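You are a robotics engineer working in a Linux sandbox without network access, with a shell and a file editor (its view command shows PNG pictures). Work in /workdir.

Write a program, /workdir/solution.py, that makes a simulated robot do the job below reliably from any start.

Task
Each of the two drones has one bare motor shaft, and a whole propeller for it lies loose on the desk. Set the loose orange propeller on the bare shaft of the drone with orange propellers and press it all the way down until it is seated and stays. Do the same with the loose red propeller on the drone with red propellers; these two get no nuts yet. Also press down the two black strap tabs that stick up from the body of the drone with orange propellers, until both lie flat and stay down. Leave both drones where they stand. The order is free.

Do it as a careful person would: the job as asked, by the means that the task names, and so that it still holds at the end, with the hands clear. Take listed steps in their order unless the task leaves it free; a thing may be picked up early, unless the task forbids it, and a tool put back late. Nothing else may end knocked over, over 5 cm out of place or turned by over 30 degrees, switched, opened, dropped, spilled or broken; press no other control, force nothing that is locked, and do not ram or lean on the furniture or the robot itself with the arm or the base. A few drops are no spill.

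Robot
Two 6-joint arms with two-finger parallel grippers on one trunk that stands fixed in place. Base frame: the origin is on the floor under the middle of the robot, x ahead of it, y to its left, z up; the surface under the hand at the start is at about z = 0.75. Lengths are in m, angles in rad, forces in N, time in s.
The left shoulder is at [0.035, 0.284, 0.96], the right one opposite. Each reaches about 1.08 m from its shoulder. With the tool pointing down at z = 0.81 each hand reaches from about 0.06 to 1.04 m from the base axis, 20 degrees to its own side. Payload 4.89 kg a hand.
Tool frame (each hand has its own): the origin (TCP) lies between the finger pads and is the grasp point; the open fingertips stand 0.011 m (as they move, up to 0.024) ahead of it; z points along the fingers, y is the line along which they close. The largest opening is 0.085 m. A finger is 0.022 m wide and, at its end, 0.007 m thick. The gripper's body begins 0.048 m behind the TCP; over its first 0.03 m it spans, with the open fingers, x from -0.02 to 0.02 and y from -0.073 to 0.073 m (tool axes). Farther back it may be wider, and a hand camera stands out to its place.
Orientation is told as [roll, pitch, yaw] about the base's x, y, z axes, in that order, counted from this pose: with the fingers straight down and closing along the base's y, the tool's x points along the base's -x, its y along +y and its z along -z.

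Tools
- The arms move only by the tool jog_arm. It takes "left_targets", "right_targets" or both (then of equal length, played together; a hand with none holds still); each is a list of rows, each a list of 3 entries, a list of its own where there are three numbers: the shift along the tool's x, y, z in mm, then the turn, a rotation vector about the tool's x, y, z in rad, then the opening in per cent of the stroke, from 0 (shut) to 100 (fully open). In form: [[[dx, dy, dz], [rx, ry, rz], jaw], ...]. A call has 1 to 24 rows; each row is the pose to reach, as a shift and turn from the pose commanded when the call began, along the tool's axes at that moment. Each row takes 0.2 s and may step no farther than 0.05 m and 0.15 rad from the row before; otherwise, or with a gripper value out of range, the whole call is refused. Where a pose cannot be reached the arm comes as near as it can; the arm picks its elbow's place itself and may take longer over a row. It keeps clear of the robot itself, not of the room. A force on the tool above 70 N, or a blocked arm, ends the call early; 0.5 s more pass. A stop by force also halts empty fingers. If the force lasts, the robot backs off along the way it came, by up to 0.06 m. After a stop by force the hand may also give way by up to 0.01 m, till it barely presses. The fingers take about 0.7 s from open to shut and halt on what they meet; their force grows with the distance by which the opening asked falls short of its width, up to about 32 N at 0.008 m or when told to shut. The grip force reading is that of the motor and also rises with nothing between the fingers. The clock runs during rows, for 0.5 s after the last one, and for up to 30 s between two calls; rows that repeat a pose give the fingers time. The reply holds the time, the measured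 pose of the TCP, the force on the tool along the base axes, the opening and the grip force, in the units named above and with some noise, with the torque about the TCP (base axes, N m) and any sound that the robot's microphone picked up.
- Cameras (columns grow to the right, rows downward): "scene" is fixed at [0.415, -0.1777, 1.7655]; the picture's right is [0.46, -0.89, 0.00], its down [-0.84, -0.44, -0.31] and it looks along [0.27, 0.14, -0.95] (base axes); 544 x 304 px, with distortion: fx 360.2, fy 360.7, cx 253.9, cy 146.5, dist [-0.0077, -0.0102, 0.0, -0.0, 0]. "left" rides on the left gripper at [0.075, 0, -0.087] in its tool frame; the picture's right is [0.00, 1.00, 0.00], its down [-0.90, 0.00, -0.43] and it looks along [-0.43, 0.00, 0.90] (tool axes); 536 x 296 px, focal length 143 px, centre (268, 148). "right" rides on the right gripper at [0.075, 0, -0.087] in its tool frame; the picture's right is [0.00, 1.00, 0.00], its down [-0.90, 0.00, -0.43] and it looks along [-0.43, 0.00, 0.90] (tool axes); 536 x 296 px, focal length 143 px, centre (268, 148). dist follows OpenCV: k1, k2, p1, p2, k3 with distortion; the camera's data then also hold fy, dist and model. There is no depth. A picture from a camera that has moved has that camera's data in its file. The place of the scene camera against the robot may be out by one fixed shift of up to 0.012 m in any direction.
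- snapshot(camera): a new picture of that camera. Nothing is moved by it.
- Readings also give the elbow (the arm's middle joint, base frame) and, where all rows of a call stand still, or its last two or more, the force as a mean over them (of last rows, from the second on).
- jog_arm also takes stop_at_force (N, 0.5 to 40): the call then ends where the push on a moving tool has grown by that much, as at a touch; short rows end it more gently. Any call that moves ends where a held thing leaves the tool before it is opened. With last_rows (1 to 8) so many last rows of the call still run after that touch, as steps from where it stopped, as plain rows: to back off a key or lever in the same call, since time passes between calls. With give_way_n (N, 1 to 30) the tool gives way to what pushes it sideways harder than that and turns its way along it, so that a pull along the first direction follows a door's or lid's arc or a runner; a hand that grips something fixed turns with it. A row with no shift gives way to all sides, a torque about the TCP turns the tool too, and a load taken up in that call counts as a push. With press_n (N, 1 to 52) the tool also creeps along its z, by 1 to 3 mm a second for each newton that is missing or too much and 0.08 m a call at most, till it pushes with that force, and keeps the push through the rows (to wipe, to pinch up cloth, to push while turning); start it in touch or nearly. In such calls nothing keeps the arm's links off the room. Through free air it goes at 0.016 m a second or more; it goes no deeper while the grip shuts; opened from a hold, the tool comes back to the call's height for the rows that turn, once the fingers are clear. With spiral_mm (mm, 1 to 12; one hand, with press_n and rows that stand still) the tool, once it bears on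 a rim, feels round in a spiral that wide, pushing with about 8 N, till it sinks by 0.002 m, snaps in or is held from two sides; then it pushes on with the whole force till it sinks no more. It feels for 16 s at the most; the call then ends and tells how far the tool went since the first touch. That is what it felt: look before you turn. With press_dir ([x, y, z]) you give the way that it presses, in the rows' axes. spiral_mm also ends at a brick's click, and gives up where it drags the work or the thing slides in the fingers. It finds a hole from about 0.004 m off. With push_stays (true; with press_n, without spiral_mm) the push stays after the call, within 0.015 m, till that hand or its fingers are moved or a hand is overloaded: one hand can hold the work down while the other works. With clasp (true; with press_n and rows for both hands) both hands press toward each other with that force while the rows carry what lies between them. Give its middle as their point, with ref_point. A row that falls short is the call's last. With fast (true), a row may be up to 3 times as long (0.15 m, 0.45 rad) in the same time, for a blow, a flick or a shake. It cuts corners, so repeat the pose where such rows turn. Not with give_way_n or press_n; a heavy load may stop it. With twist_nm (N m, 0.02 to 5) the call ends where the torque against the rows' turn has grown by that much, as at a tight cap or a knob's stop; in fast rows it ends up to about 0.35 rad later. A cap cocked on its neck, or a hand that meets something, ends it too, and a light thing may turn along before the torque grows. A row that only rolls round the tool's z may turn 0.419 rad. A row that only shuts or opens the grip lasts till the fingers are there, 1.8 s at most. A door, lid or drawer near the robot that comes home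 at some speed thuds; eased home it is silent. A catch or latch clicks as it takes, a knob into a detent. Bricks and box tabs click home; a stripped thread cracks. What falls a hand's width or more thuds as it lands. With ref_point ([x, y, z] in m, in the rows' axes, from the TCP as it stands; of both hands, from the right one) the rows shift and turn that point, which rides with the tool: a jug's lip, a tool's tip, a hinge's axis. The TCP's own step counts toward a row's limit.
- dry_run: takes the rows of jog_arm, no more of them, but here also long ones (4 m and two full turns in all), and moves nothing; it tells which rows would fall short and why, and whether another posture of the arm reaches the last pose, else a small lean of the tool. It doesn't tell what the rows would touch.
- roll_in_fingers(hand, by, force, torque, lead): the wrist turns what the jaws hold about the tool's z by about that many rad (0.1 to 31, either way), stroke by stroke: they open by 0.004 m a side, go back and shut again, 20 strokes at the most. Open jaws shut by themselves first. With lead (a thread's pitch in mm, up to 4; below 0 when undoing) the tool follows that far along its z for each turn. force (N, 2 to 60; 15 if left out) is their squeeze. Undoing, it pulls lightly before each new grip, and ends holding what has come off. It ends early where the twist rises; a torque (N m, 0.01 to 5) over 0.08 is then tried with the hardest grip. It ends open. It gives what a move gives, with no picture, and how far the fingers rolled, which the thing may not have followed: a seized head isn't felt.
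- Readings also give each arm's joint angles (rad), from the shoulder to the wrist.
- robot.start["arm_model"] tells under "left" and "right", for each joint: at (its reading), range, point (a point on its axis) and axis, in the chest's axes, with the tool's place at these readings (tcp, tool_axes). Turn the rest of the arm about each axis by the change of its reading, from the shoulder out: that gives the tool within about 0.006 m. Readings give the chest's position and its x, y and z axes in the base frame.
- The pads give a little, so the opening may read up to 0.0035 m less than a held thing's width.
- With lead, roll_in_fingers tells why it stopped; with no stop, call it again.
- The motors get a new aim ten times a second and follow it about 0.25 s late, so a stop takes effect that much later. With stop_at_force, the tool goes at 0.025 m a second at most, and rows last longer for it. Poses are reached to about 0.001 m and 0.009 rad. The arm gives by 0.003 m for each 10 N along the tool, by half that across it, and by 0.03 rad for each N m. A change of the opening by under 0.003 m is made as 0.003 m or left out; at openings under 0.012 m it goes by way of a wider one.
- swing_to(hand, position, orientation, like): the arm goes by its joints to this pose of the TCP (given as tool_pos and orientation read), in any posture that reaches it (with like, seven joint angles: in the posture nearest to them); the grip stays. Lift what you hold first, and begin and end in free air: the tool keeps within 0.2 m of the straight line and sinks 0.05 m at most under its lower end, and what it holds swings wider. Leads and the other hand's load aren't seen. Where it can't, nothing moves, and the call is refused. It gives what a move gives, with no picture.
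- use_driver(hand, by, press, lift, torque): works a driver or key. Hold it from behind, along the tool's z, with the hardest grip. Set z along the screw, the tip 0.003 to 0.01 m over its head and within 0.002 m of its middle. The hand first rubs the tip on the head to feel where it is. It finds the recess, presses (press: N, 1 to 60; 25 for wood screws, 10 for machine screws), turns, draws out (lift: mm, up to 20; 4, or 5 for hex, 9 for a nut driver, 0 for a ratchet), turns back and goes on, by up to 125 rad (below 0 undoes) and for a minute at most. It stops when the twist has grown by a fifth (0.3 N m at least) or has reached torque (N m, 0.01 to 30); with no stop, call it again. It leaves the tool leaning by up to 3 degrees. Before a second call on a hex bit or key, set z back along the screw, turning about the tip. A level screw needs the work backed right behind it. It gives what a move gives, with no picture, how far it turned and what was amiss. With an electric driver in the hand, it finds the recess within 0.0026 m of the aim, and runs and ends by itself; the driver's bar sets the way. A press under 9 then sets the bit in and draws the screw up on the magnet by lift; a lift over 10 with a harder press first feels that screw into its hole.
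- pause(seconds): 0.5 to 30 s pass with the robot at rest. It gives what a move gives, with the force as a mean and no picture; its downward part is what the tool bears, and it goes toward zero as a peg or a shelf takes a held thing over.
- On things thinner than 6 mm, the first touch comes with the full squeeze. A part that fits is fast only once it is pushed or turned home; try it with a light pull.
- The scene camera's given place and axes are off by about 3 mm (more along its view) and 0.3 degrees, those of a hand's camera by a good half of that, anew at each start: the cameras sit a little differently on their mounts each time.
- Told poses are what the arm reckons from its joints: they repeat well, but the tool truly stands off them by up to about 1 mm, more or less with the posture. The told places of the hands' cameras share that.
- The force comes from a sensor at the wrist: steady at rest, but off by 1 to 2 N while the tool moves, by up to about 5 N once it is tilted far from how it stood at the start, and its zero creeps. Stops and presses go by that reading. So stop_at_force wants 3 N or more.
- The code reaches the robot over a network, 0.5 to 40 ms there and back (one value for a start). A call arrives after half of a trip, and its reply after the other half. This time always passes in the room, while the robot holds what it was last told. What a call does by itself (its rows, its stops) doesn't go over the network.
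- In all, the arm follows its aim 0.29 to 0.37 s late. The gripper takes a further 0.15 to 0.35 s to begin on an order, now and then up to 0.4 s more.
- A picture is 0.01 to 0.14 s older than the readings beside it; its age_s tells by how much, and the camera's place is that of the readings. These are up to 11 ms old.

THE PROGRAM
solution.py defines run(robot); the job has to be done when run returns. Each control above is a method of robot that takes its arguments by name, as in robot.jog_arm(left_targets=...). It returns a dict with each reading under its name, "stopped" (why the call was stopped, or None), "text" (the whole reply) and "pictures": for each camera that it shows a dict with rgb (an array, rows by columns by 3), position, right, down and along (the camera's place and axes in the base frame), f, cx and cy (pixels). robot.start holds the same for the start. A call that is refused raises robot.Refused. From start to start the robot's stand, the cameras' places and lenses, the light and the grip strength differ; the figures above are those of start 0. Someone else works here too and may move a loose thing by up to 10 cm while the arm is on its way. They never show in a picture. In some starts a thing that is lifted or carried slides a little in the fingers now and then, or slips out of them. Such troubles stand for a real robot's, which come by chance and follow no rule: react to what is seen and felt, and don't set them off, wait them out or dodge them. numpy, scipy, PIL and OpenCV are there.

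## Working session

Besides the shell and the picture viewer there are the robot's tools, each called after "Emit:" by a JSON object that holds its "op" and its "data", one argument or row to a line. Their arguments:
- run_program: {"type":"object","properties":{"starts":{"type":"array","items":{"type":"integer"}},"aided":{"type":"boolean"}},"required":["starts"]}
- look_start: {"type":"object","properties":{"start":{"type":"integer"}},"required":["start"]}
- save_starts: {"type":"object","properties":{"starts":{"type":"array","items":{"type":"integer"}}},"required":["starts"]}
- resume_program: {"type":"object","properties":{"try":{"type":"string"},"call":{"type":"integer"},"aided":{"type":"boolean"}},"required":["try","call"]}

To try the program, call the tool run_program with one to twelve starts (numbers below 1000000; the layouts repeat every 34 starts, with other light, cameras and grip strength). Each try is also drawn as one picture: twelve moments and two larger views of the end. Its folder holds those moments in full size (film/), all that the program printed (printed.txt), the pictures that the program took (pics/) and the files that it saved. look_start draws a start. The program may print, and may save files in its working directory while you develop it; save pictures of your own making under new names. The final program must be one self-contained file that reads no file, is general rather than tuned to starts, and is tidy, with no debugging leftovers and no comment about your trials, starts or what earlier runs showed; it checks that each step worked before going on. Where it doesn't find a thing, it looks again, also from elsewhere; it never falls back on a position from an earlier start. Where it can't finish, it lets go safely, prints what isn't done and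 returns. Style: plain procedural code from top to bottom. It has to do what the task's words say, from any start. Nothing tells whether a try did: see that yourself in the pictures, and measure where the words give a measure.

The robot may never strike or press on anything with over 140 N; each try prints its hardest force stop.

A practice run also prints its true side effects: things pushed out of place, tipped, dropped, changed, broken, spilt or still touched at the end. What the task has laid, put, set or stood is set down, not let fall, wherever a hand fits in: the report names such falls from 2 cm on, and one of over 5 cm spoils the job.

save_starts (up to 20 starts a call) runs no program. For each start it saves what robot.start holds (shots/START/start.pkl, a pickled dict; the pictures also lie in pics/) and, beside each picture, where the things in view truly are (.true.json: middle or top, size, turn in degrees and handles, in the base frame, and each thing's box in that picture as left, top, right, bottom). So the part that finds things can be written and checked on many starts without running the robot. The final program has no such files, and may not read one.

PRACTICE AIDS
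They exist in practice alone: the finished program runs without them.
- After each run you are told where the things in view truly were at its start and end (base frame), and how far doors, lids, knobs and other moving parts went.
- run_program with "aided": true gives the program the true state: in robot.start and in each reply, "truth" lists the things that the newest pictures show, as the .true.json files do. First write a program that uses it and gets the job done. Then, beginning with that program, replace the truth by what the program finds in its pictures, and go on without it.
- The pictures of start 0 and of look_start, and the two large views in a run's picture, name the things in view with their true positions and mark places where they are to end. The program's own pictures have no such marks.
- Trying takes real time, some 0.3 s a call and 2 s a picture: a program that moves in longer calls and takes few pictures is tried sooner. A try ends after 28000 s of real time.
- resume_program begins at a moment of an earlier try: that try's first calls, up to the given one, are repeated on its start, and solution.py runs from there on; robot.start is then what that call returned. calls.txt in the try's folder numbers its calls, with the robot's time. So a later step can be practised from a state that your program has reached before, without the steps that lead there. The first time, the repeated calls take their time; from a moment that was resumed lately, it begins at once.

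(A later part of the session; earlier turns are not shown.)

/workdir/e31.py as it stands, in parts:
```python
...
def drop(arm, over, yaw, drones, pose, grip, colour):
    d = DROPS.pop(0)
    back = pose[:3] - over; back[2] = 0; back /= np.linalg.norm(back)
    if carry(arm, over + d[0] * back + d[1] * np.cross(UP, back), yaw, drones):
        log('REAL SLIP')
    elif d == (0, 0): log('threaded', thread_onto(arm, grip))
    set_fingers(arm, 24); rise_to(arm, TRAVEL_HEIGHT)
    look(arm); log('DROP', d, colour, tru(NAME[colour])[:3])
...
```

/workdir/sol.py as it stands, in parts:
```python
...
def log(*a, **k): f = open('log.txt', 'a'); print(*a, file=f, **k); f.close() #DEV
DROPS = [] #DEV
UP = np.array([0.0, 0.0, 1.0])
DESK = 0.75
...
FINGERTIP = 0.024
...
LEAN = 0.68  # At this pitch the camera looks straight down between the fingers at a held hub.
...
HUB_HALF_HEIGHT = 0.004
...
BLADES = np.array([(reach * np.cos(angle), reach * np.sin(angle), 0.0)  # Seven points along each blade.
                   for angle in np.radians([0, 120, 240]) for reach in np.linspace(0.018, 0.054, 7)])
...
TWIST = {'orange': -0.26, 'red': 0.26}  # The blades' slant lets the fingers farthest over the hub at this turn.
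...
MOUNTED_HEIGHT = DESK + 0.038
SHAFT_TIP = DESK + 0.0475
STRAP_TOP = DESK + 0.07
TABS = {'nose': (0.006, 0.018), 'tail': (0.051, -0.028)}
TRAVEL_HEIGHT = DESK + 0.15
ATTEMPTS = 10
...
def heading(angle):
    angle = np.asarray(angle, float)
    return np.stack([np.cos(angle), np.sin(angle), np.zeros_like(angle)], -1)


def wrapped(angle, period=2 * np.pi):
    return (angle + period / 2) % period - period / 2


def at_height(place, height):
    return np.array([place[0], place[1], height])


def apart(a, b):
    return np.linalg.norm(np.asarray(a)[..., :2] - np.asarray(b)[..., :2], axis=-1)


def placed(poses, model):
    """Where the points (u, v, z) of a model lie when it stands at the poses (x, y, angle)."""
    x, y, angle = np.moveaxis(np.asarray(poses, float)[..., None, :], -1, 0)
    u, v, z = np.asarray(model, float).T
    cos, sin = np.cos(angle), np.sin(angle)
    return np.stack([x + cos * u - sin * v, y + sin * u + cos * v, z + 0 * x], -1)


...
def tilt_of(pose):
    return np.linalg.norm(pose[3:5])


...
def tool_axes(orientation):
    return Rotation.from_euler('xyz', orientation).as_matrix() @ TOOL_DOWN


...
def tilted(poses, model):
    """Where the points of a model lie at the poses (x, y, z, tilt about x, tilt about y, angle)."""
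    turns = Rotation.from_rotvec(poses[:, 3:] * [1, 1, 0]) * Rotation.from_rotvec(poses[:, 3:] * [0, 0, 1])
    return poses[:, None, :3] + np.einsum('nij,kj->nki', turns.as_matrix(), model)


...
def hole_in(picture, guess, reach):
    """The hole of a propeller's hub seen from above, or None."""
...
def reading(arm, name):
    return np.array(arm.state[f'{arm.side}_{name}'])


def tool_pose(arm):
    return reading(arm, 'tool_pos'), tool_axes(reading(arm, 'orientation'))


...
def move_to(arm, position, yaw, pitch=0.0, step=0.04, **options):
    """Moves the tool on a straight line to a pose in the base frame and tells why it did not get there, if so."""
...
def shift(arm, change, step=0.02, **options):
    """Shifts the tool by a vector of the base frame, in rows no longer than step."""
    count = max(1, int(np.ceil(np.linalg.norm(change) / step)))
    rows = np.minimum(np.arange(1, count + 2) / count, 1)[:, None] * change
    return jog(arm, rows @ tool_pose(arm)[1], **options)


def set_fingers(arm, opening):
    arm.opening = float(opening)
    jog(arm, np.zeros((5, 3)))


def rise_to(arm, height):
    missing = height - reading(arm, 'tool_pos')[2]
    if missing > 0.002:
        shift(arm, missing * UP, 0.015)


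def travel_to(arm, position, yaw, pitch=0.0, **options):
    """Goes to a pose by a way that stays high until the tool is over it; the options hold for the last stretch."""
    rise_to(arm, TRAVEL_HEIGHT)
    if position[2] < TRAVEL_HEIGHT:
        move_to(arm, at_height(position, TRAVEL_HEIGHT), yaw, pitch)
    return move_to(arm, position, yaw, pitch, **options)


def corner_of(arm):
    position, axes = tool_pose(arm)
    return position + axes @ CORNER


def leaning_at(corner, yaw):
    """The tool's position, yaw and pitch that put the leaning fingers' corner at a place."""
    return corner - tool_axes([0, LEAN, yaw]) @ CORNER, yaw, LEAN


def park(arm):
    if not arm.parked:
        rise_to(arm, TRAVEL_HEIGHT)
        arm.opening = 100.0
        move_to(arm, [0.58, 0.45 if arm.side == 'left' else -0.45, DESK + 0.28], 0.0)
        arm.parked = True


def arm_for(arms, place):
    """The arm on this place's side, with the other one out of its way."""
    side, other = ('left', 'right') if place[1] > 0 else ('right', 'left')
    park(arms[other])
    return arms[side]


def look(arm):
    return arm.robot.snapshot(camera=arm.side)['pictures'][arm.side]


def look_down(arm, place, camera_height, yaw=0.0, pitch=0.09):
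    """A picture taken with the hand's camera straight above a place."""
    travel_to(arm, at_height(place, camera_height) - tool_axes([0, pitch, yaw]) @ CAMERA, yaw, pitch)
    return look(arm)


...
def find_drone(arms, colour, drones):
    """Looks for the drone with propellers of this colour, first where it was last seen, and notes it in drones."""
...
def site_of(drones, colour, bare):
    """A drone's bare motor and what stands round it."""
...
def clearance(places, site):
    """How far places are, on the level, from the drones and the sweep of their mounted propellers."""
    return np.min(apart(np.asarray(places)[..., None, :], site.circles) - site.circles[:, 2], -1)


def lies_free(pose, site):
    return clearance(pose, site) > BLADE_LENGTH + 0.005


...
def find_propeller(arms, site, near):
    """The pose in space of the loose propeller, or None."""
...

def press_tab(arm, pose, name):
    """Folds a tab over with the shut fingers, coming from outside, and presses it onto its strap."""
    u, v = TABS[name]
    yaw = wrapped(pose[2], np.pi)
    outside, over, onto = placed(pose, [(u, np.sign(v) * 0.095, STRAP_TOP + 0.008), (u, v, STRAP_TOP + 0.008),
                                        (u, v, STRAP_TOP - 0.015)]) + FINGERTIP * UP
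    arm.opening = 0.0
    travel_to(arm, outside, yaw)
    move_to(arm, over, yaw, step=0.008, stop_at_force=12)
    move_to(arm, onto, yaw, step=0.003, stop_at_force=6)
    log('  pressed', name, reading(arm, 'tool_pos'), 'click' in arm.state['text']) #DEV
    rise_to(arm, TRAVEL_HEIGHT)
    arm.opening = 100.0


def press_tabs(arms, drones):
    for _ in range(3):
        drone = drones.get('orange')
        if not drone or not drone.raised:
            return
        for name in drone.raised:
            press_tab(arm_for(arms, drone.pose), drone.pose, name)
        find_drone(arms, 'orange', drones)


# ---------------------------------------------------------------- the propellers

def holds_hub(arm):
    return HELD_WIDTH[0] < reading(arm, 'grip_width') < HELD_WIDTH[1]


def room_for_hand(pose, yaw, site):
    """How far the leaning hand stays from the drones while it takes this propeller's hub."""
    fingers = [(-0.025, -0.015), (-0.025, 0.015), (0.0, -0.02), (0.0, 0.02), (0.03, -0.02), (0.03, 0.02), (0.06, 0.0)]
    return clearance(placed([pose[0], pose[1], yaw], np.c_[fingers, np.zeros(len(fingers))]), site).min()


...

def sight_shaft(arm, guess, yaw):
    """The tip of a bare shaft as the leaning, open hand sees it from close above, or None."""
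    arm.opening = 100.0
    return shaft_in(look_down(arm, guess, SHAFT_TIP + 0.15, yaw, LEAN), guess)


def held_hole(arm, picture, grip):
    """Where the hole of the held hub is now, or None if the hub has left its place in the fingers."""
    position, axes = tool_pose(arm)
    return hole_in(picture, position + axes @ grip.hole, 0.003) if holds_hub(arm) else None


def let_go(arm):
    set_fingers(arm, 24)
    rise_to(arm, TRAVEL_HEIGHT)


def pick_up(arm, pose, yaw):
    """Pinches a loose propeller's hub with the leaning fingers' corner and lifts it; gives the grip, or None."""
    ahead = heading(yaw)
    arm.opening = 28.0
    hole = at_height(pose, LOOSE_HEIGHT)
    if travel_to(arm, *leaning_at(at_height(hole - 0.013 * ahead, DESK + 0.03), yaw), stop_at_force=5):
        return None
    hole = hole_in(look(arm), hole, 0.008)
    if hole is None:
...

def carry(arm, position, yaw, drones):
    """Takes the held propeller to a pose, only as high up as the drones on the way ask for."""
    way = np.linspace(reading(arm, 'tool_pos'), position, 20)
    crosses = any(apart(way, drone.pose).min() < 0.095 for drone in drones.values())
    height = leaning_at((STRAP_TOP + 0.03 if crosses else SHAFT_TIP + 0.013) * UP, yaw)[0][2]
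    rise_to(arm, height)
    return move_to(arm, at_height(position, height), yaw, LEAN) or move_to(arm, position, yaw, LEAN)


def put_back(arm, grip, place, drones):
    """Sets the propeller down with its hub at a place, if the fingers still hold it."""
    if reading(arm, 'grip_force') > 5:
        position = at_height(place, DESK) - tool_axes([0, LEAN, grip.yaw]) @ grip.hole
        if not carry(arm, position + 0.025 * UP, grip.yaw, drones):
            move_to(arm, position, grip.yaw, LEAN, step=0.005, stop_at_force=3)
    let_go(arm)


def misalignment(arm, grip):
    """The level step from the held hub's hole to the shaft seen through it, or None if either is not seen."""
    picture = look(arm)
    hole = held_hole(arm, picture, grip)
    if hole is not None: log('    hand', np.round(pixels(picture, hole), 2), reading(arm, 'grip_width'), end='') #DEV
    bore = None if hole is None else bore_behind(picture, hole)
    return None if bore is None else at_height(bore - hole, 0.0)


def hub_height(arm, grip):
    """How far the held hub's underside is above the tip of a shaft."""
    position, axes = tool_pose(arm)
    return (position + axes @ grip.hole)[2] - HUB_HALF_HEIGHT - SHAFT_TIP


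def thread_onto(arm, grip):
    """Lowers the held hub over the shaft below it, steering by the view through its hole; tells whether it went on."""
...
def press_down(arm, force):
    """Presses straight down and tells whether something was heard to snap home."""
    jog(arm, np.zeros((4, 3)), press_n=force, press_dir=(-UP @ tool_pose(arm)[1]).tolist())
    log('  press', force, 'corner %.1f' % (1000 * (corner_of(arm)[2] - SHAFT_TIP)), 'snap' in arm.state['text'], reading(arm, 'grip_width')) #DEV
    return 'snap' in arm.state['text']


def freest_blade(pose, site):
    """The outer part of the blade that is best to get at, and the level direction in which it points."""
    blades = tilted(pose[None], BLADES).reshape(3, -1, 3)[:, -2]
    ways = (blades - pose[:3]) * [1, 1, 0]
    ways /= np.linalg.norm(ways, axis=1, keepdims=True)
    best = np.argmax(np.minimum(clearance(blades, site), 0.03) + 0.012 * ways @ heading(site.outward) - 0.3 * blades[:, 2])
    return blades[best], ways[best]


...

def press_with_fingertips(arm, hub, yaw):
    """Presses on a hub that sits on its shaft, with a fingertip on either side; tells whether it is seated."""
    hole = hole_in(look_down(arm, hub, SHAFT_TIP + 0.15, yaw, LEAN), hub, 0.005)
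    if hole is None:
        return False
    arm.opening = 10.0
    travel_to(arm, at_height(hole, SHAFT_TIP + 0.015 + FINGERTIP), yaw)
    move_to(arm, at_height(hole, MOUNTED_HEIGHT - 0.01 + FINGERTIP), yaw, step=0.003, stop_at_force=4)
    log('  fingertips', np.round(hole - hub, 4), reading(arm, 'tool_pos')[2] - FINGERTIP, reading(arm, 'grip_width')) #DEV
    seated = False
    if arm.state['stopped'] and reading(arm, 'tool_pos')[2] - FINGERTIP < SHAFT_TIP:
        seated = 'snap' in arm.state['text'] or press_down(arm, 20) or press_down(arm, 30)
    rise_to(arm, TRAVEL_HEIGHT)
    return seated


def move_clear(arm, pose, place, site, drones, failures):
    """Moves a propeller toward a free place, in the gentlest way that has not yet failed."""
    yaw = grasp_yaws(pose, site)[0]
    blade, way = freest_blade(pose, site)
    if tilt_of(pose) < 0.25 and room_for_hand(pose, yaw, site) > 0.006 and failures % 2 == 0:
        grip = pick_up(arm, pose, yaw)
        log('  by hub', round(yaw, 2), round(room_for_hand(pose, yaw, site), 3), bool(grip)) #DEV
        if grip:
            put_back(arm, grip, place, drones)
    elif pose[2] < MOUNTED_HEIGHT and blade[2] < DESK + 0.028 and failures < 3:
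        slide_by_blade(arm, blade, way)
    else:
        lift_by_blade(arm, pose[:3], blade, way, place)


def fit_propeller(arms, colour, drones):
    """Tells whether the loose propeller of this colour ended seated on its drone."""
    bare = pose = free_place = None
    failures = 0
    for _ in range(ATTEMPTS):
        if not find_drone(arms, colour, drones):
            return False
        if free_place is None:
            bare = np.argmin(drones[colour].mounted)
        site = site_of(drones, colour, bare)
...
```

```bash
cd /workdir && cp sol.py sol_v3.py && python - <<'P'
s=open('sol.py').read()
def rep(a,b,new):
    global s
    i=s.index(a); j=s.index(b,i) if b else len(s)
    s=s[:i]+new+s[j:]

rep('def press_tab(arm','# ---------------------------------------------------------------- the propellers','''def press_tab(arm, pose, name):
    """Folds a tab over with the shut fingers, coming from outside, and presses it onto its strap."""
    u, v = TABS[name]
    yaw = wrapped(pose[2], np.pi)
    outside, over, onto = placed(pose, [(u, np.sign(v) * 0.095, STRAP_TOP + 0.008), (u, v, STRAP_TOP + 0.008),
                                        (u, v, STRAP_TOP - 0.015)]) + FINGERTIP * UP
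    arm.opening = 0.0
    if not travel_to(arm, outside, yaw, stop_at_force=5):
        move_to(arm, over, yaw, step=0.008, stop_at_force=12)
        move_to(arm, onto, yaw, step=0.003, stop_at_force=6)
    log('  pressed', name, reading(arm, 'tool_pos'), 'click' in arm.state['text']) #DEV
    rise_to(arm, TRAVEL_HEIGHT)
    arm.opening = 100.0


def press_tabs(arms, drones):
    """Presses the orange drone's tabs until a fresh look shows none of them raised."""
    for _ in range(4):
        drone = find_drone(arms, 'orange', drones)
        if not drone or not drone.raised:
            return
        for name in drone.raised:
            press_tab(arm_for(arms, drone.pose), drone.pose, name)


''')

rep('def room_for_hand','def sight_shaft','''def grasps(pose, site):
    """The ways to take a propeller's hub with one blade between the fingers: first those with room, then the nearest.

    The hand leans over the gap across from that blade (blade = -1), which holds best, or over the blade itself (1).
    """
    ways = []
    for sixth in range(6):
        yaw, blade = wrapped(pose[5] + sixth * np.pi / 3 + TWIST[site.colour]), (-1) ** sixth
        rear = -0.02 + 0.005 * blade
        hand = [(rear, -0.015), (rear, 0.015), (0.0, -0.02), (0.0, 0.02), (0.03, -0.02), (0.03, 0.02), (0.06, 0.0)]
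        room = clearance(placed([pose[0], pose[1], yaw], np.c_[hand, np.zeros(len(hand))]), site).min()
        if abs(yaw) < 2.7:
            ways.append(SimpleNamespace(yaw=yaw, blade=blade, room=room))
    return sorted(ways, key=lambda way: abs(way.yaw) + 300 * max(0.0, 0.02 - way.room))


''')

rep('def pick_up','def carry','''def pinch_hub(arm, pose, grasp):
    """Shuts the leaning fingers' corner on a loose propeller's hub; gives the height of what it lies on, or None."""
    yaw, ahead = grasp.yaw, heading(grasp.yaw)
    beside_blade = 0.013 * grasp.blade * ahead
    arm.opening = 28.0
    hole = pose[:3]
    if travel_to(arm, *leaning_at(hole + beside_blade + 0.024 * UP, yaw), stop_at_force=5):
        return None
    hole = hole_in(look(arm), hole, 0.008)
    if hole is None:
        return None
    touched = move_to(arm, *leaning_at(at_height(hole + beside_blade, DESK - 0.008), yaw), step=0.003, stop_at_force=4)
    floor = corner_of(arm)[2]
    hole = hole_in(look(arm), at_height(hole, floor + HUB_HALF_HEIGHT), 0.004)
    log('  floor', floor) #DEV
    if not touched or floor > DESK + 0.009 or hole is None:
        return None
    arm.opening = 20.0
    move_to(arm, *leaning_at(at_height(hole + 0.001 * ahead, floor + 0.002), yaw), step=0.002)
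    set_fingers(arm, 13)
    if reading(arm, 'grip_force') < 10:
        set_fingers(arm, 9)
    return floor


def pick_up(arm, pose, grasp):
    """Lifts a propeller that lies flat by its hub; gives where its hole is in the tool's frame, or None."""
    floor = pinch_hub(arm, pose, grasp)
    if floor is not None and holds_hub(arm):
        position, axes = tool_pose(arm)
        expected = at_height(corner_of(arm) + 0.003 * heading(grasp.yaw), floor + HUB_HALF_HEIGHT)
        shift(arm, 0.012 * UP, 0.006)
        hole = held_hole(arm, look(arm), axes.T @ (expected - position))
        if hole is not None:
            lifted, axes = tool_pose(arm)
            log('  held', np.round(1000 * (hole - corner_of(arm)) @ np.array([heading(grasp.yaw), UP]).T, 1), reading(arm, 'grip_width'), reading(arm, 'grip_force')) #DEV
            return axes.T @ (hole - lifted)
        move_to(arm, position, grasp.yaw, LEAN, step=0.005, stop_at_force=4)
    log('  no hold', floor, reading(arm, 'grip_width'), reading(arm, 'grip_force')) #DEV
    let_go(arm)
    return None


''')
s=s.replace("return hole_in(picture, position + axes @ grip.hole, 0.003)","return hole_in(picture, position + axes @ grip, 0.003)")
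s=s.replace("return (position + axes @ grip.hole)[2]","return (position + axes @ grip)[2]")
s=s.replace("    set_fingers(arm, 24)\n","    set_fingers(arm, max(arm.opening, 24))\n")
rep('def put_back','def misalignment','''def put_down(arm, place, yaw, drones):
    """Sets the propeller down with its hub at a place, if the fingers still hold it."""
    if reading(arm, 'grip_force') > 5:
        position = leaning_at(at_height(place, DESK - 0.002), yaw)[0]
        if not carry(arm, position + 0.025 * UP, yaw, drones):
            move_to(arm, position, yaw, LEAN, step=0.005, stop_at_force=3)
    let_go(arm)


''')

rep('def freest_blade',None,'''def press_with_fingertips(arm, hub, yaw):
    """Presses on a hub above a motor with a fingertip on either side; gives 'seated', 'threaded' or 'loose'."""
    hole = hole_in(look_down(arm, hub, SHAFT_TIP + 0.15, yaw, LEAN), hub, 0.005)
    arm.opening = 10.0
    found = 'loose'
    if hole is not None and not travel_to(arm, at_height(hole, SHAFT_TIP + 0.015 + FINGERTIP), yaw):
        touched = move_to(arm, at_height(hole, MOUNTED_HEIGHT - 0.01 + FINGERTIP), yaw, step=0.003, stop_at_force=4)
        log('  fingertips', np.round(hole - hub, 4), reading(arm, 'tool_pos')[2] - FINGERTIP, reading(arm, 'grip_width')) #DEV
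        if touched and reading(arm, 'tool_pos')[2] - FINGERTIP < SHAFT_TIP:
            snapped = 'snap' in arm.state['text'] or press_down(arm, 20) or press_down(arm, 30)
            found = 'seated' if snapped else 'threaded'
    rise_to(arm, TRAVEL_HEIGHT)
    return found


def move_by_hub(arm, pose, grasp, place, site, drones):
    """Draws a propeller that lies against a drone away from it and sets it down at a place."""
    if pinch_hub(arm, pose, grasp) is not None:
        log('  by hub', round(grasp.yaw, 2), grasp.blade, round(grasp.room, 3), reading(arm, 'grip_width'), reading(arm, 'grip_force'), reading(arm, 'force')) #DEV
        ways = 0.04 * heading(np.arange(16) * np.pi / 8)
        away = ways[np.argmax(clearance(pose[:3] + ways, site))]
        if reading(arm, 'grip_width') > 0.01 and not shift(arm, away + 0.012 * UP, 0.005, stop_at_force=3):
            put_down(arm, place, grasp.yaw, drones)
            return
    log('  by hub failed', round(grasp.yaw, 2), grasp.blade, round(grasp.room, 3), corner_of(arm)[2], (arm.state['stopped'] or '')[:50]) #DEV
    let_go(arm)


def move_by_blade(arm, pose, place, site):
    """Pinches the freest blade of a propeller that is caught on a drone and sets the propeller down at a place."""
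    blades = tilted(pose[None], BLADES).reshape(3, -1, 3)[:, -2]
    ways = (blades - pose[:3]) * [1, 1, 0]
    ways /= np.linalg.norm(ways, axis=1, keepdims=True)
    best = np.argmax(np.minimum(clearance(blades, site), 0.03) + 0.012 * ways @ heading(site.outward) - 0.3 * blades[:, 2])
    blade, yaw = blades[best], wrapped(np.arctan2(ways[best, 1], ways[best, 0]), np.pi)
    arm.opening = 32.0
    if not travel_to(arm, blade + (0.025 + FINGERTIP) * UP, yaw, stop_at_force=4):
        move_to(arm, blade + (FINGERTIP - 0.016) * UP, yaw, step=0.003, stop_at_force=3)
        set_fingers(arm, 8)
        if reading(arm, 'grip_force') < 10:
            set_fingers(arm, 0)
        log('  blade', np.round(blade, 3), 'taken', reading(arm, 'tool_pos')[2], reading(arm, 'grip_width'), reading(arm, 'force'), reading(arm, 'grip_force')) #DEV
        lifted = reading(arm, 'tool_pos') + 0.03 * UP
        above = at_height(place[:2] + (blade - pose[:3])[:2], lifted[2] + 0.02)
        if not (move_to(arm, lifted, yaw, step=0.005, stop_at_force=3) or move_to(arm, above, yaw, step=0.01, stop_at_force=3)):
            move_to(arm, at_height(above, DESK + FINGERTIP), yaw, step=0.005, stop_at_force=3)
        log('  set down', reading(arm, 'tool_pos'), reading(arm, 'grip_width'), (arm.state['stopped'] or '')[30:50]) #DEV
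        set_fingers(arm, 32)
    rise_to(arm, TRAVEL_HEIGHT)


def move_clear(arm, pose, place, site, drones, failures):
    """Moves a propeller from beside or on top of a drone to a free place, by its hub if the hand can get at that."""
    roomy = [grasp for grasp in grasps(pose, site) if grasp.room > 0.002]
    if roomy and pose[2] < DESK + 0.025 and failures % 4 < 3:
        move_by_hub(arm, pose, roomy[failures % len(roomy)], place, site, drones)
    else:
        move_by_blade(arm, pose, place, site)


def fit_propeller(arms, colour, drones):
    """Tells whether the loose propeller of this colour ended seated on its drone."""
    bare = pose = free_place = None
    failures = 0
    for _ in range(ATTEMPTS):
        if not find_drone(arms, colour, drones):
            return False
        if free_place is None:
            bare = np.argmin(drones[colour].mounted)
        site = site_of(drones, colour, bare)
        last_seen, pose = pose, find_propeller(arms, site, site.motor if free_place is None else free_place)
        log('  propeller', colour, None if pose is None else np.round(pose, 3)) #DEV
        if pose is None:
            continue
        failures = failures + 1 if last_seen is not None and apart(pose, last_seen) < 0.015 else 0
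        arm = arm_for(arms, (pose[:3] + site.motor) / 2)

        if apart(pose, site.motor) < 0.005 and tilt_of(pose) < 0.4:
            found = press_with_fingertips(arm, at_height(site.motor, pose[2]), site.yaw)
            if found == 'seated' or found == 'threaded' and failures >= 2:
                return found == 'seated'
            if found == 'threaded' or failures < 2:
                continue
        if not lies_free(pose, site):
            place = site.motor + 0.16 * heading(site.outward) if free_place is None else free_place
            move_clear(arm, pose, place, site, drones, failures)
            continue

        shaft = sight_shaft(arm, site.motor, site.yaw)
        if shaft is None:
            continue
        choices = [grasp for grasp in grasps(pose, site) if grasp.blade < 0]
        grip = pick_up(arm, pose, choices[failures // 2 % len(choices)])
        if grip is None:
            continue
        free_place = pose if free_place is None else free_place
        over_shaft = shaft + (0.007 + HUB_HALF_HEIGHT) * UP - tool_axes([0, LEAN, site.yaw]) @ grip
        if DROPS: drop(arm, over_shaft, site.yaw, drones, pose, grip, colour); continue #DEV
        if carry(arm, over_shaft, site.yaw, drones) or not thread_onto(arm, grip):
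            put_down(arm, free_place, site.yaw, drones)
            continue
        seated = press_down(arm, 20) or press_down(arm, 30)
        let_go(arm)
        if seated:
            return True
    return False


# ---------------------------------------------------------------- the job

def do_job(arms, done):
    """Works through the steps and notes in done which of them a last look from above bears out."""
    drones = {}
    find_drone(arms, 'red', drones)
    press_tabs(arms, drones)
    seated = {colour: fit_propeller(arms, colour, drones) for colour in ('red', 'orange')}
    for colour in ('red', 'orange'):
        drone = find_drone(arms, colour, drones)
        done[f'seating the {colour} propeller'] = bool(drone) and seated[colour] and drone.mounted.min() > 0.35
    if 'orange' in drones and drones['orange'].raised:
        press_tabs(arms, drones)
    done['pressing down the strap tabs'] = 'orange' in drones and not drones['orange'].raised


def run(robot):
    arms = {side: SimpleNamespace(robot=robot, side=side, state=robot.start, opening=100.0, parked=False)
            for side in ('left', 'right')}
    done = dict.fromkeys(['pressing down the strap tabs', 'seating the orange propeller', 'seating the red propeller'], False)
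    try:
        do_job(arms, done)
    except robot.Refused as refusal:
        print('Stopped by a refused move:', refusal)
        for arm in arms.values():
            let_go(arm)
    for arm in arms.values():
        park(arm)
    missing = [step for step in done if not done[step]]
    print('Not done: ' + ', '.join(missing) if missing else 'Both propellers are seated and both tabs lie flat.')
''')
open('sol.py','w').write(s)
P
grep -n "grip\.\|grasp_yaws\|put_back\|room_for_hand" sol.py; python -m pyflakes sol.py; cp sol.py solution.py
```

```text
python3.13: No module named pyflakes
```

```bash
cd /workdir && python - <<'P'
s=open('sol.py').read()
s=s.replace("""        choices = [grasp for grasp in grasps(pose, site) if grasp.blade < 0]
        grip = pick_up(arm, pose, choices[failures // 2 % len(choices)])
""","""        choices = [grasp for grasp in grasps(pose, site) if grasp.blade < 0]
        grasp = choices[failures // 2 % len(choices)]
        grip = pick_up(arm, pose, grasp)
""").replace("put_down(arm, free_place, site.yaw, drones)","put_down(arm, free_place, grasp.yaw, drones)")
s=s.replace("for colour in ('red', 'orange')}","for colour in ('orange', 'red')}")
s=s.replace("""        for arm in arms.values():
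            let_go(arm)
""","""        for arm in arms.values():
            if arm.opening < 20:
                shift(arm, (DESK - corner_of(arm)[2]) * UP, 0.015, stop_at_force=3)
            let_go(arm)
""")
open('sol.py','w').write(s)
P
cat > fin.sh <<'E'
#!/bin/bash
grep -v '#DEV' /workdir/sol.py > /workdir/solution.py
python -c "import ast;ast.parse(open('/workdir/solution.py').read())"
E
chmod +x fin.sh; cp sol.py solution.py; python -c "import solution"
```

```text
(no output)
```

Emit:
{"op": "run_program", "data": {
  "starts": [15,16,17,18]
}}

```text
start 15: the program ran to its end; ended at 155 s after 99 calls; force stops 0; side effects: none; picture: runs/041_start15/film.png
truly, at the start (base frame, m): amber drone nose port motor middle [0.695, -0.205, 0.776], turned to -0.0 degrees (shut 0.0, open 360.0); red drone nose starboard motor middle [0.715, 0.209, 0.776], turned to 0.0 degrees (shut 0.0, open 360.0); amber drone nose strap tab middle [0.789, -0.075, 0.808], turned to 70.0 degrees (shut 0.0, open 70.0); amber drone tail strap tab middle [0.814, -0.201, 0.817], turned to 70.0 degrees (shut 0.0, open 70.0); amber nose port propeller middle [0.7, -0.396, 0.757], turned -90.0 degrees; padded pouch middle [0.87, -0.377, 0.77]; amber tail port propeller middle [0.818, -0.221, 0.788], turned -90.0 degrees; red drone nose strap tab middle [0.777, 0.147, 0.796], turned to -0.0 degrees (shut 0.0, open 70.0); amber drone tail port motor middle [0.827, -0.228, 0.776], turned to -0.0 degrees (shut 0.0, open 360.0); red drone nose battery strap middle [0.772, 0.122, 0.79], slid to -0.0 (shut -0.003, open 0.003); red nose starboard propeller middle [0.713, 0.371, 0.754], turned -90.0 degrees; drone video goggles middle [0.743, -0.592, 0.801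], turned -20.0 degrees; propeller nut middle [0.686, 0.03, 0.793], turned -89.0 degrees; red-propeller drone middle [0.767, 0.109, 0.777], turned -99.0 degrees; red nose port propeller middle [0.69, 0.019, 0.786], turned -89.0 degrees; red drone nose port motor middle [0.686, 0.031, 0.775], turned to 0.3 degrees (shut 0.0, open 360.0)
truly, at the end (base frame, m): amber drone nose port motor middle [0.698, -0.207, 0.776], turned to -3.4 degrees (shut 0.0, open 360.0); red drone nose starboard motor middle [0.719, 0.21, 0.776], turned to 5.1 degrees (shut 0.0, open 360.0); amber drone nose strap tab middle [0.785, -0.106, 0.81], turned to -0.0 degrees (shut 0.0, open 70.0); amber drone tail strap tab middle [0.821, -0.166, 0.81], turned to -0.0 degrees (shut 0.0, open 70.0); drone video goggles middle [0.743, -0.592, 0.801], turned -20.0 degrees; amber nose port propeller middle [0.694, -0.222, 0.788], turned -101.0 degrees; red nose starboard propeller middle [0.718, 0.199, 0.786], turned -54.0 degrees; padded pouch middle [0.87, -0.377, 0.77]; propeller nut middle [0.831, -0.225, 0.795], turned -88.0 degrees; amber tail port propeller middle [0.821, -0.219, 0.788], turned -88.0 degrees; yellow battery black lead middle [0.893, 0.498, 0.758]; tied strap bundle middle [0.831, 0.246, 0.77], turned -88.0 degrees; yellow battery red lead middle [0.901, 0.499, 0.762]; amber drone tail port motor middle [0.831, -0.225, 0.776], turned to 0.0 degrees (shut 0.0, open 360.0); yellow battery plug middle [0.899, 0.424, 0.754], turned -180.0 degrees; red drone nose strap tab middle [0.778, 0.146, 0.796], turned to -0.0 degrees (shut 0.0, open 70.0)
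truly, parts that move: amber drone nose port motor turns from 0 (shut) to 360 (open) degrees: -0 at the start, -3.6 to -0 on the way, -3.4 at the end; red drone nose starboard motor turns from 0 (shut) to 360 (open) degrees: 0 at the start, 0 to 6.9 on the way, 5.1 at the end; amber drone nose strap tab turns from 0 (shut) to 70 (open) degrees: 70 at the start, -0 to 70 on the way, -0 at the end; amber drone tail strap tab turns from 0 (shut) to 70 (open) degrees: 70 at the start, -0 to 70 on the way, -0 at the end; red drone nose strap tab turns from 0 (shut) to 70 (open) degrees: -0 at the start, -0 to -0 on the way, -0 at the end; amber drone tail port motor turns from 0 (shut) to 360 (open) degrees: -0 at the start, -0 to -0 on the way, 0 at the end; red drone nose battery strap slides from -3 (shut) to 3 (open) mm: -0 at the start, -0 to -0 on the way, -0 at the end; red drone nose port motor turns from 0 (shut) to 360 (open) degrees: 0.3 at the start, 0.3 to 0.3 on the way, 0.3 at the end
Both propellers are seated and both tabs lie flat.

start 16: the program ran to its end; ended at 252 s after 166 calls; force stops 0; side effects: none; picture: runs/041_start16/film.png
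truly, at the start (base frame, m): amber drone nose port motor middle [0.745, -0.255, 0.776], turned to -0.0 degrees (shut 0.0, open 360.0); red drone nose starboard motor middle [0.765, 0.159, 0.776], turned to 0.0 degrees (shut 0.0, open 360.0); amber drone nose strap tab middle [0.839, -0.125, 0.808], turned to 70.0 degrees (shut 0.0, open 70.0); amber drone tail strap tab middle [0.864, -0.251, 0.817], turned to 70.0 degrees (shut 0.0, open 70.0); red drone nose strap tab middle [0.827, 0.097, 0.796], turned to -0.0 degrees (shut 0.0, open 70.0); amber nose port propeller middle [0.75, -0.446, 0.757], turned -90.0 degrees; red drone nose battery strap middle [0.822, 0.072, 0.79], slid to -0.0 (shut -0.003, open 0.003); red nose starboard propeller middle [0.763, 0.321, 0.754], turned -90.0 degrees; red-propeller drone middle [0.817, 0.059, 0.777], turned -99.0 degrees; red nose port propeller middle [0.74, -0.031, 0.786], turned -89.0 degrees; tied strap bundle middle [0.881, 0.196, 0.77], turned -88.0 degrees; red tail starboard propeller middle [0.894, 0.149, 0.786], turned -90.0 degrees; red drone nose port motor middle [0.736, -0.019, 0.775], turned to 0.3 degrees (shut 0.0, open 360.0); red drone tail battery strap middle [0.861, 0.04, 0.792], slid to -0.0 (shut -0.003, open 0.003); red drone tail starboard motor middle [0.897, 0.137, 0.776], turned to -0.3 degrees (shut 0.0, open 360.0); red drone tail strap tab middle [0.857, 0.015, 0.797], turned to -0.0 degrees (shut 0.0, open 70.0)
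truly, at the end (base frame, m): amber drone nose port motor middle [0.746, -0.256, 0.774], turned to -1.9 degrees (shut 0.0, open 360.0); red drone nose starboard motor middle [0.767, 0.159, 0.776], turned to 2.9 degrees (shut 0.0, open 360.0); amber drone nose strap tab middle [0.832, -0.156, 0.811], turned to -0.0 degrees (shut 0.0, open 70.0); amber drone tail strap tab middle [0.868, -0.217, 0.812], turned to -0.0 degrees (shut 0.0, open 70.0); amber nose port propeller middle [0.742, -0.271, 0.786], turned -102.0 degrees; drone video goggles middle [0.793, -0.642, 0.801], turned -20.0 degrees; propeller nut middle [0.878, -0.276, 0.798], turned -89.0 degrees; amber tail port propeller middle [0.869, -0.269, 0.79], turned -89.0 degrees; red nose starboard propeller middle [0.766, 0.148, 0.786], turned -53.0 degrees; amber drone tail port motor middle [0.879, -0.276, 0.778], turned to -0.0 degrees (shut 0.0, open 360.0); padded pouch middle [0.92, -0.427, 0.77]; amber drone nose battery strap middle [0.83, -0.179, 0.798], slid to 0.0001 (shut -0.003, open 0.003); amber-propeller drone middle [0.825, -0.175, 0.778], turned -98.0 degrees
truly, parts that move: amber drone nose port motor turns from 0 (shut) to 360 (open) degrees: -0 at the start, -1.9 to -0 on the way, -1.9 at the end; red drone nose starboard motor turns from 0 (shut) to 360 (open) degrees: 0 at the start, 0 to 2.9 on the way, 2.9 at the end; amber drone nose strap tab turns from 0 (shut) to 70 (open) degrees: 70 at the start, -0 to 70 on the way, -0 at the end; amber drone tail strap tab turns from 0 (shut) to 70 (open) degrees: 70 at the start, -0 to 70 on the way, -0 at the end; red drone nose strap tab turns from 0 (shut) to 70 (open) degrees: -0 at the start, -0 to -0 on the way, -0 at the end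; red drone nose battery strap slides from -3 (shut) to 3 (open) mm: -0 at the start, -0 to -0 on the way, -0 at the end; red drone nose port motor turns from 0 (shut) to 360 (open) degrees: 0.3 at the start, 0.3 to 0.3 on the way, 0.3 at the end; red drone tail battery strap slides from -3 (shut) to 3 (open) mm: -0 at the start, -0 to -0 on the way, -0 at the end
Not done: seating the red propeller

start 17: the program ran to its end; ended at 144 s after 92 calls; force stops 0; side effects: none; picture: runs/041_start17/film.png
truly, at the start (base frame, m): amber drone nose port motor middle [0.695, -0.155, 0.776], turned to -0.0 degrees (shut 0.0, open 360.0); red drone nose starboard motor middle [0.715, 0.259, 0.776], turned to 0.0 degrees (shut 0.0, open 360.0); amber drone nose strap tab middle [0.789, -0.025, 0.808], turned to 70.0 degrees (shut 0.0, open 70.0); amber drone tail strap tab middle [0.814, -0.151, 0.817], turned to 70.0 degrees (shut 0.0, open 70.0); amber nose port propeller middle [0.7, -0.346, 0.757], turned -90.0 degrees; red drone nose strap tab middle [0.777, 0.197, 0.796], turned to -0.0 degrees (shut 0.0, open 70.0); red drone nose battery strap middle [0.772, 0.172, 0.79], slid to -0.0 (shut -0.003, open 0.003); amber tail port propeller middle [0.818, -0.171, 0.788], turned -90.0 degrees; red nose port propeller middle [0.69, 0.069, 0.786], turned -89.0 degrees; red-propeller drone middle [0.767, 0.159, 0.777], turned -99.0 degrees; red drone nose port motor middle [0.686, 0.081, 0.775], turned to 0.3 degrees (shut 0.0, open 360.0); amber drone nose battery strap middle [0.781, -0.08, 0.797], slid to -0.0 (shut -0.003, open 0.003); amber drone tail battery strap middle [0.823, -0.096, 0.797], slid to -0.0 (shut -0.003, open 0.003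); padded pouch middle [0.87, -0.327, 0.77]; red drone tail battery strap middle [0.812, 0.14, 0.792], slid to -0.0 (shut -0.003, open 0.003); amber-propeller drone middle [0.775, -0.076, 0.777], turned -99.0 degrees
truly, at the end (base frame, m): amber drone nose port motor middle [0.695, -0.156, 0.774], turned to -2.0 degrees (shut 0.0, open 360.0); red drone nose starboard motor middle [0.717, 0.26, 0.776], turned to -0.4 degrees (shut 0.0, open 360.0); amber drone nose strap tab middle [0.782, -0.056, 0.811], turned to -0.0 degrees (shut 0.0, open 70.0); amber drone tail strap tab middle [0.818, -0.117, 0.812], turned to -0.0 degrees (shut 0.0, open 70.0); drone video goggles middle [0.743, -0.542, 0.801], turned -20.0 degrees; red nose starboard propeller middle [0.716, 0.249, 0.786], turned -56.0 degrees; tied strap bundle middle [0.831, 0.297, 0.77], turned -88.0 degrees; red drone nose strap tab middle [0.777, 0.197, 0.796], turned to -0.0 degrees (shut 0.0, open 70.0); amber nose port propeller middle [0.691, -0.171, 0.786], turned -103.0 degrees; padded pouch middle [0.87, -0.327, 0.77]; red drone nose battery strap middle [0.772, 0.172, 0.79], slid to -0.0 (shut -0.003, open 0.003); red tail starboard propeller middle [0.846, 0.248, 0.786], turned -90.0 degrees; yellow battery plug middle [0.899, 0.474, 0.754], turned -180.0 degrees; yellow battery black lead middle [0.893, 0.548, 0.758]; red drone tail starboard motor middle [0.849, 0.235, 0.776], turned to 1.3 degrees (shut 0.0, open 360.0); red-propeller drone middle [0.766, 0.159, 0.777], turned -101.0 degrees
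truly, parts that move: amber drone nose port motor turns from 0 (shut) to 360 (open) degrees: -0 at the start, -2 to -0 on the way, -2 at the end; red drone nose starboard motor turns from 0 (shut) to 360 (open) degrees: 0 at the start, -0.4 to 0.7 on the way, -0.4 at the end; amber drone nose strap tab turns from 0 (shut) to 70 (open) degrees: 70 at the start, -0 to 70 on the way, -0 at the end; amber drone tail strap tab turns from 0 (shut) to 70 (open) degrees: 70 at the start, -0 to 70 on the way, -0 at the end; red drone nose strap tab turns from 0 (shut) to 70 (open) degrees: -0 at the start, -0 to -0 on the way, -0 at the end; red drone nose battery strap slides from -3 (shut) to 3 (open) mm: -0 at the start, -0 to -0 on the way, -0 at the end; red drone nose port motor turns from 0 (shut) to 360 (open) degrees: 0.3 at the start, 0.3 to 0.3 on the way, 0.3 at the end; amber drone nose battery strap slides from -3 (shut) to 3 (open) mm: -0 at the start, -0 to 0.5 on the way, 0.5 at the end
Both propellers are seated and both tabs lie flat.

start 18: the program ran to its end; ended at 163 s after 118 calls; force stops 0; side effects: none; picture: runs/041_start18/film.png
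truly, at the start (base frame, m): amber drone nose port motor middle [0.745, -0.205, 0.776], turned to -0.0 degrees (shut 0.0, open 360.0); red drone nose starboard motor middle [0.765, 0.209, 0.776], turned to 0.0 degrees (shut 0.0, open 360.0); amber drone nose strap tab middle [0.839, -0.075, 0.808], turned to 70.0 degrees (shut 0.0, open 70.0); amber drone tail strap tab middle [0.864, -0.201, 0.817], turned to 70.0 degrees (shut 0.0, open 70.0); red nose starboard propeller middle [0.763, 0.371, 0.754], turned -90.0 degrees; red drone nose strap tab middle [0.827, 0.147, 0.796], turned to -0.0 degrees (shut 0.0, open 70.0); amber nose port propeller middle [0.75, -0.396, 0.757], turned -90.0 degrees; red drone nose battery strap middle [0.822, 0.122, 0.79], slid to -0.0 (shut -0.003, open 0.003); red-propeller drone middle [0.817, 0.109, 0.777], turned -99.0 degrees; tied strap bundle middle [0.881, 0.247, 0.77], turned -88.0 degrees; red tail starboard propeller middle [0.894, 0.199, 0.786], turned -90.0 degrees; red nose port propeller middle [0.74, 0.019, 0.786], turned -89.0 degrees; red drone tail starboard motor middle [0.897, 0.187, 0.776], turned to -0.3 degrees (shut 0.0, open 360.0); red drone nose port motor middle [0.736, 0.031, 0.775], turned to 0.3 degrees (shut 0.0, open 360.0); red drone tail battery strap middle [0.861, 0.09, 0.792], slid to -0.0 (shut -0.003, open 0.003); red drone tail strap tab middle [0.857, 0.065, 0.797], turned to -0.0 degrees (shut 0.0, open 70.0)
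truly, at the end (base frame, m): amber drone nose port motor middle [0.746, -0.207, 0.776], turned to -2.4 degrees (shut 0.0, open 360.0); red drone nose starboard motor middle [0.77, 0.211, 0.776], turned to 6.9 degrees (shut 0.0, open 360.0); amber drone nose strap tab middle [0.834, -0.106, 0.81], turned to -0.0 degrees (shut 0.0, open 70.0); amber drone tail strap tab middle [0.87, -0.167, 0.81], turned to -0.0 degrees (shut 0.0, open 70.0); drone video goggles middle [0.793, -0.592, 0.801], turned -20.0 degrees; amber nose port propeller middle [0.742, -0.222, 0.788], turned -103.0 degrees; red nose starboard propeller middle [0.77, 0.199, 0.786], turned -50.0 degrees; padded pouch middle [0.92, -0.377, 0.77]; propeller nut middle [0.879, -0.226, 0.795], turned -89.0 degrees; amber tail port propeller middle [0.87, -0.22, 0.788], turned -89.0 degrees; tied strap bundle middle [0.881, 0.247, 0.77], turned -88.0 degrees
truly, parts that move: amber drone nose port motor turns from 0 (shut) to 360 (open) degrees: -0 at the start, -2.4 to 2 on the way, -2.4 at the end; red drone nose starboard motor turns from 0 (shut) to 360 (open) degrees: 0 at the start, 0 to 6.9 on the way, 6.9 at the end; amber drone nose strap tab turns from 0 (shut) to 70 (open) degrees: 70 at the start, -0 to 70 on the way, -0 at the end; amber drone tail strap tab turns from 0 (shut) to 70 (open) degrees: 70 at the start, -0 to 70 on the way, -0 at the end; red drone nose strap tab turns from 0 (shut) to 70 (open) degrees: -0 at the start, -0 to -0 on the way, -0 at the end; red drone nose battery strap slides from -3 (shut) to 3 (open) mm: -0 at the start, -0 to -0 on the way, -0 at the end; red drone tail starboard motor turns from 0 (shut) to 360 (open) degrees: -0.3 at the start, -0.3 to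 0.1 on the way, 0.1 at the end; red drone nose port motor turns from 0 (shut) to 360 (open) degrees: 0.3 at the start, 0.3 to 0.3 on the way, 0.3 at the end
Both propellers are seated and both tabs lie flat.
```

```bash
cd /workdir && grep -v -E "    hand|  shaft|candid" runs/041_start16/log.txt | cut -c1-150; for s in 15 17 18; do grep "drone \[" runs/041_start$s/log.txt | tail -2; done
```

```text
  drone [ 0.8276 -0.1775 -0.167 ] [0.03 0.98 0.97 0.87]
  tab nose -16.495094
  tab tail 0.058135986
  drone [ 0.82    0.0596 -0.1595] [0.93 0.13 0.75 0.97]
  tab nose 8.224922
  tab tail 64.02661
  drone [ 0.8275 -0.1776 -0.1633] [0.02 0.98 0.97 0.93]
  tab nose -19.957481
  tab tail -4.930191
  pressed nose [ 0.8363 -0.161   0.8412] True
  pressed tail [ 0.8735 -0.2132  0.842 ] True
  drone [ 0.8271 -0.1769 -0.1708] [0.09 0.98 0.96 0.85]
  tab nose 130.67116
  tab tail 132.95627
  drone [ 0.8272 -0.1776 -0.1633] [0.01 0.98 0.97 0.89]
  tab nose 143.05963
  tab tail 141.47253
  propeller orange [ 0.751 -0.431  0.756  0.     0.     0.496]
  hole [ 750.8 -430.4  756. ] [0.2 0.5] 0.37 0.86
  hole [ 750.9 -430.2  756.9] [0.1 0.2] 0.41 0.89
  floor 0.7529281192998657
  held [1.4 1.9] 0.0137 19.7
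  STOP stopped in row 6 (right hand): the held thing left the tool; the commanded pose is now the measured one [ 0.7476 -0.2601  0.8362] 0.0063
  drone [ 0.8276 -0.1774 -0.167 ] [-0.03  0.98  0.96  0.85]
  tab nose 134.39798
  tab tail 128.02982
  tilted [ 0.785 -0.32   0.757] 1 0.8 3
  propeller orange [ 0.785 -0.32   0.757 -0.006  0.022  0.821]
  hole [ 784.7 -320.3  757.2] [-0.5 -0.4] 0.28 0.95
  hole [ 784.4 -320.   756.9] [-0.3  0.3] 0.37 0.97
  floor 0.7529414924617556
  by hub -1.53 1 0.018 0.0137 17.5 [ 0.1 -1.3  4.7]
  drone [ 0.8283 -0.1777 -0.167 ] [0.   0.98 0.96 0.86]
  tab nose 142.32523
  tab tail 120.56814
  tilted [ 0.828 -0.291  0.786] 59 0.29 0
  propeller orange [ 0.752 -0.428  0.756  0.     0.     0.838]
  hole [ 751.6 -427.9  756. ] [-0.4 -0.2] 0.4 0.88
  hole [ 751.7 -427.9  756.9] [0. 0.] 0.38 0.85
  floor 0.7529281659164274
  held [1.6 1.7] 0.0137 19.8
  probe right depth 9.4 True
  press 20 corner -15.2 True 0.0137
  drone [ 0.82    0.0597 -0.1745] [0.9  0.14 0.77 0.97]
  tab nose 2.6236038
  tab tail 58.72238
  propeller red [0.771 0.328 0.756 0.    0.    0.825]
  hole [768.8 331.6 756. ] [-2.3  3.7] 0.35 0.9
  floor 0.7502412597573873
  held [-0.1  1.5] 0.0137 19.6
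  probe left depth 1.6 False
  probe left depth 10.7 True
  press 20 corner -17.0 True 0.0137
  drone [ 0.8188  0.0619 -0.1783] [0.89 0.56 0.79 0.28]
  tab nose -9.090431
  tab tail 25.107452
  drone [ 0.8271 -0.1767 -0.152 ] [0.98 0.94 0.97 0.83]
  tab nose 147.30939
  tab tail 129.99573
  drone [ 0.7708  0.109  -0.2045] [0.85 0.88 0.55 0.94]
  drone [ 0.7756 -0.1224 -0.1333] [0.98 0.98 0.96 0.87]
  drone [ 0.7696  0.1598 -0.182 ] [0.81 0.81 0.82 0.92]
  drone [ 0.7753 -0.0738 -0.1633] [0.98 0.94 0.96 0.89]
  drone [ 0.8181  0.1059 -0.2318] [0.9  0.94 0.56 0.6 ]
  drone [ 0.8262 -0.1287 -0.1483] [0.99 1.   0.98 0.83]
```

View /workdir/runs/041_start16/film.png

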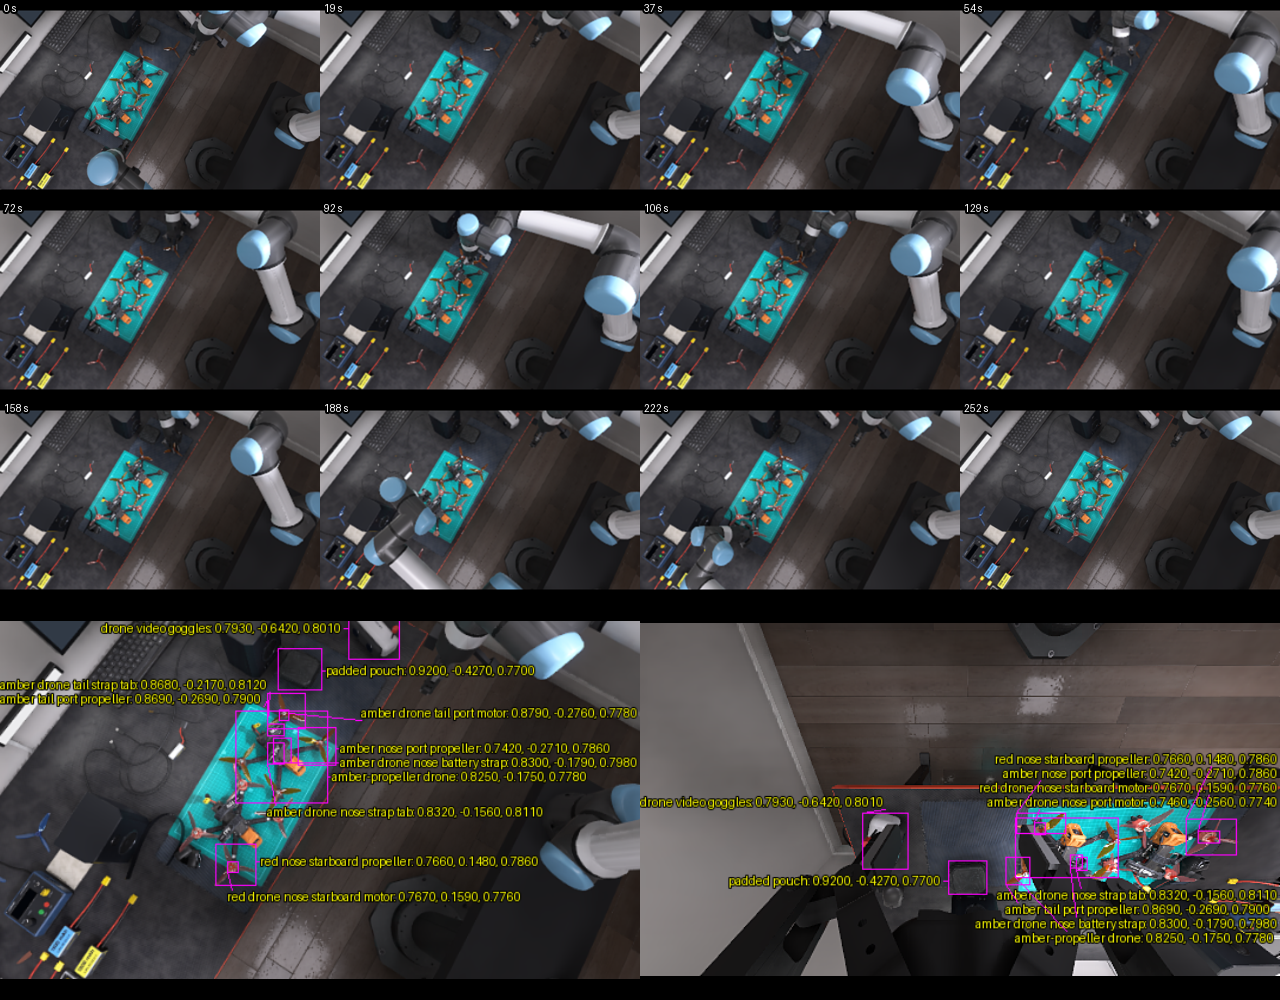

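```bash
cd /workdir && ls runs/041_start16/pics | grep png | tail -8; tail -25 runs/041_start16/calls.txt | cut -c1-150; cat crop.py mont.py | head -40
```

```text
175_left.png
177_left.png
179_left.png
181_left.png
188_left.png
190_left.png
192_left.png
196_right.png
142 220.2 s jog_arm
143 220.2 s snapshot
144 222.2 s jog_arm
145 224.0 s jog_arm
146 224.1 s snapshot
147 225.2 s jog_arm
148 225.2 s snapshot
149 226.3 s jog_arm
150 226.3 s snapshot
151 229.2 s jog_arm
152 229.2 s snapshot
153 230.7 s jog_arm
154 234.3 s jog_arm
155 236.6 s jog_arm
156 237.7 s jog_arm
157 239.3 s jog_arm
158 239.3 s snapshot
159 240.4 s jog_arm
160 240.4 s snapshot
161 241.4 s jog_arm
162 241.4 s snapshot
163 244.9 s jog_arm
164 248.2 s jog_arm
165 248.2 s snapshot
166 251.5 s jog_arm
import sys; from geo import *; from mont import mont
def crops(L, box=(208,110,328,210), s=5, cols=3, out='view/a.png', idx=None):
    ims=[];labs=[]
    for i,e in enumerate(L):
        if idx is not None and i not in idx: continue
        ims.append(bgr(e['pic']['rgb'][box[1]:box[3],box[0]:box[2]])); labs.append(f"{i} {e['tag']}")
    mont(ims,out,cols,s,labels=labs)
if __name__=='__main__':
    crops(log(int(sys.argv[1])), idx=eval(sys.argv[2]) if len(sys.argv)>2 else None, s=4)
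import cv2,sys,numpy as np
def mont(files,out,cols=2,scale=1.0,labels=None):
    ims=[]
    for i,f in enumerate(files):
        im=cv2.imread(f) if isinstance(f,str) else f
        im=cv2.resize(im,None,fx=scale,fy=scale,interpolation=cv2.INTER_CUBIC)
        if labels is not None: cv2.putText(im,str(labels[i]),(5,18),0,0.6,(0,255,255),2)
        ims.append(im)
    h=max(i.shape[0] for i in ims);w=max(i.shape[1] for i in ims)
    rows=(len(ims)+cols-1)//cols
    M=np.zeros((rows*h,cols*w,3),np.uint8)
    for i,im in enumerate(ims):
        M[i//cols*h:i//cols*h+im.shape[0],i%cols*w:i%cols*w+im.shape[1]]=im
    cv2.imwrite(out,M)
if __name__=='__main__':
    mont(sys.argv[4:],sys.argv[1],int(sys.argv[2]),float(sys.argv[3]),labels=[f.split('/')[-1] for f in sys.argv[4:]])
```

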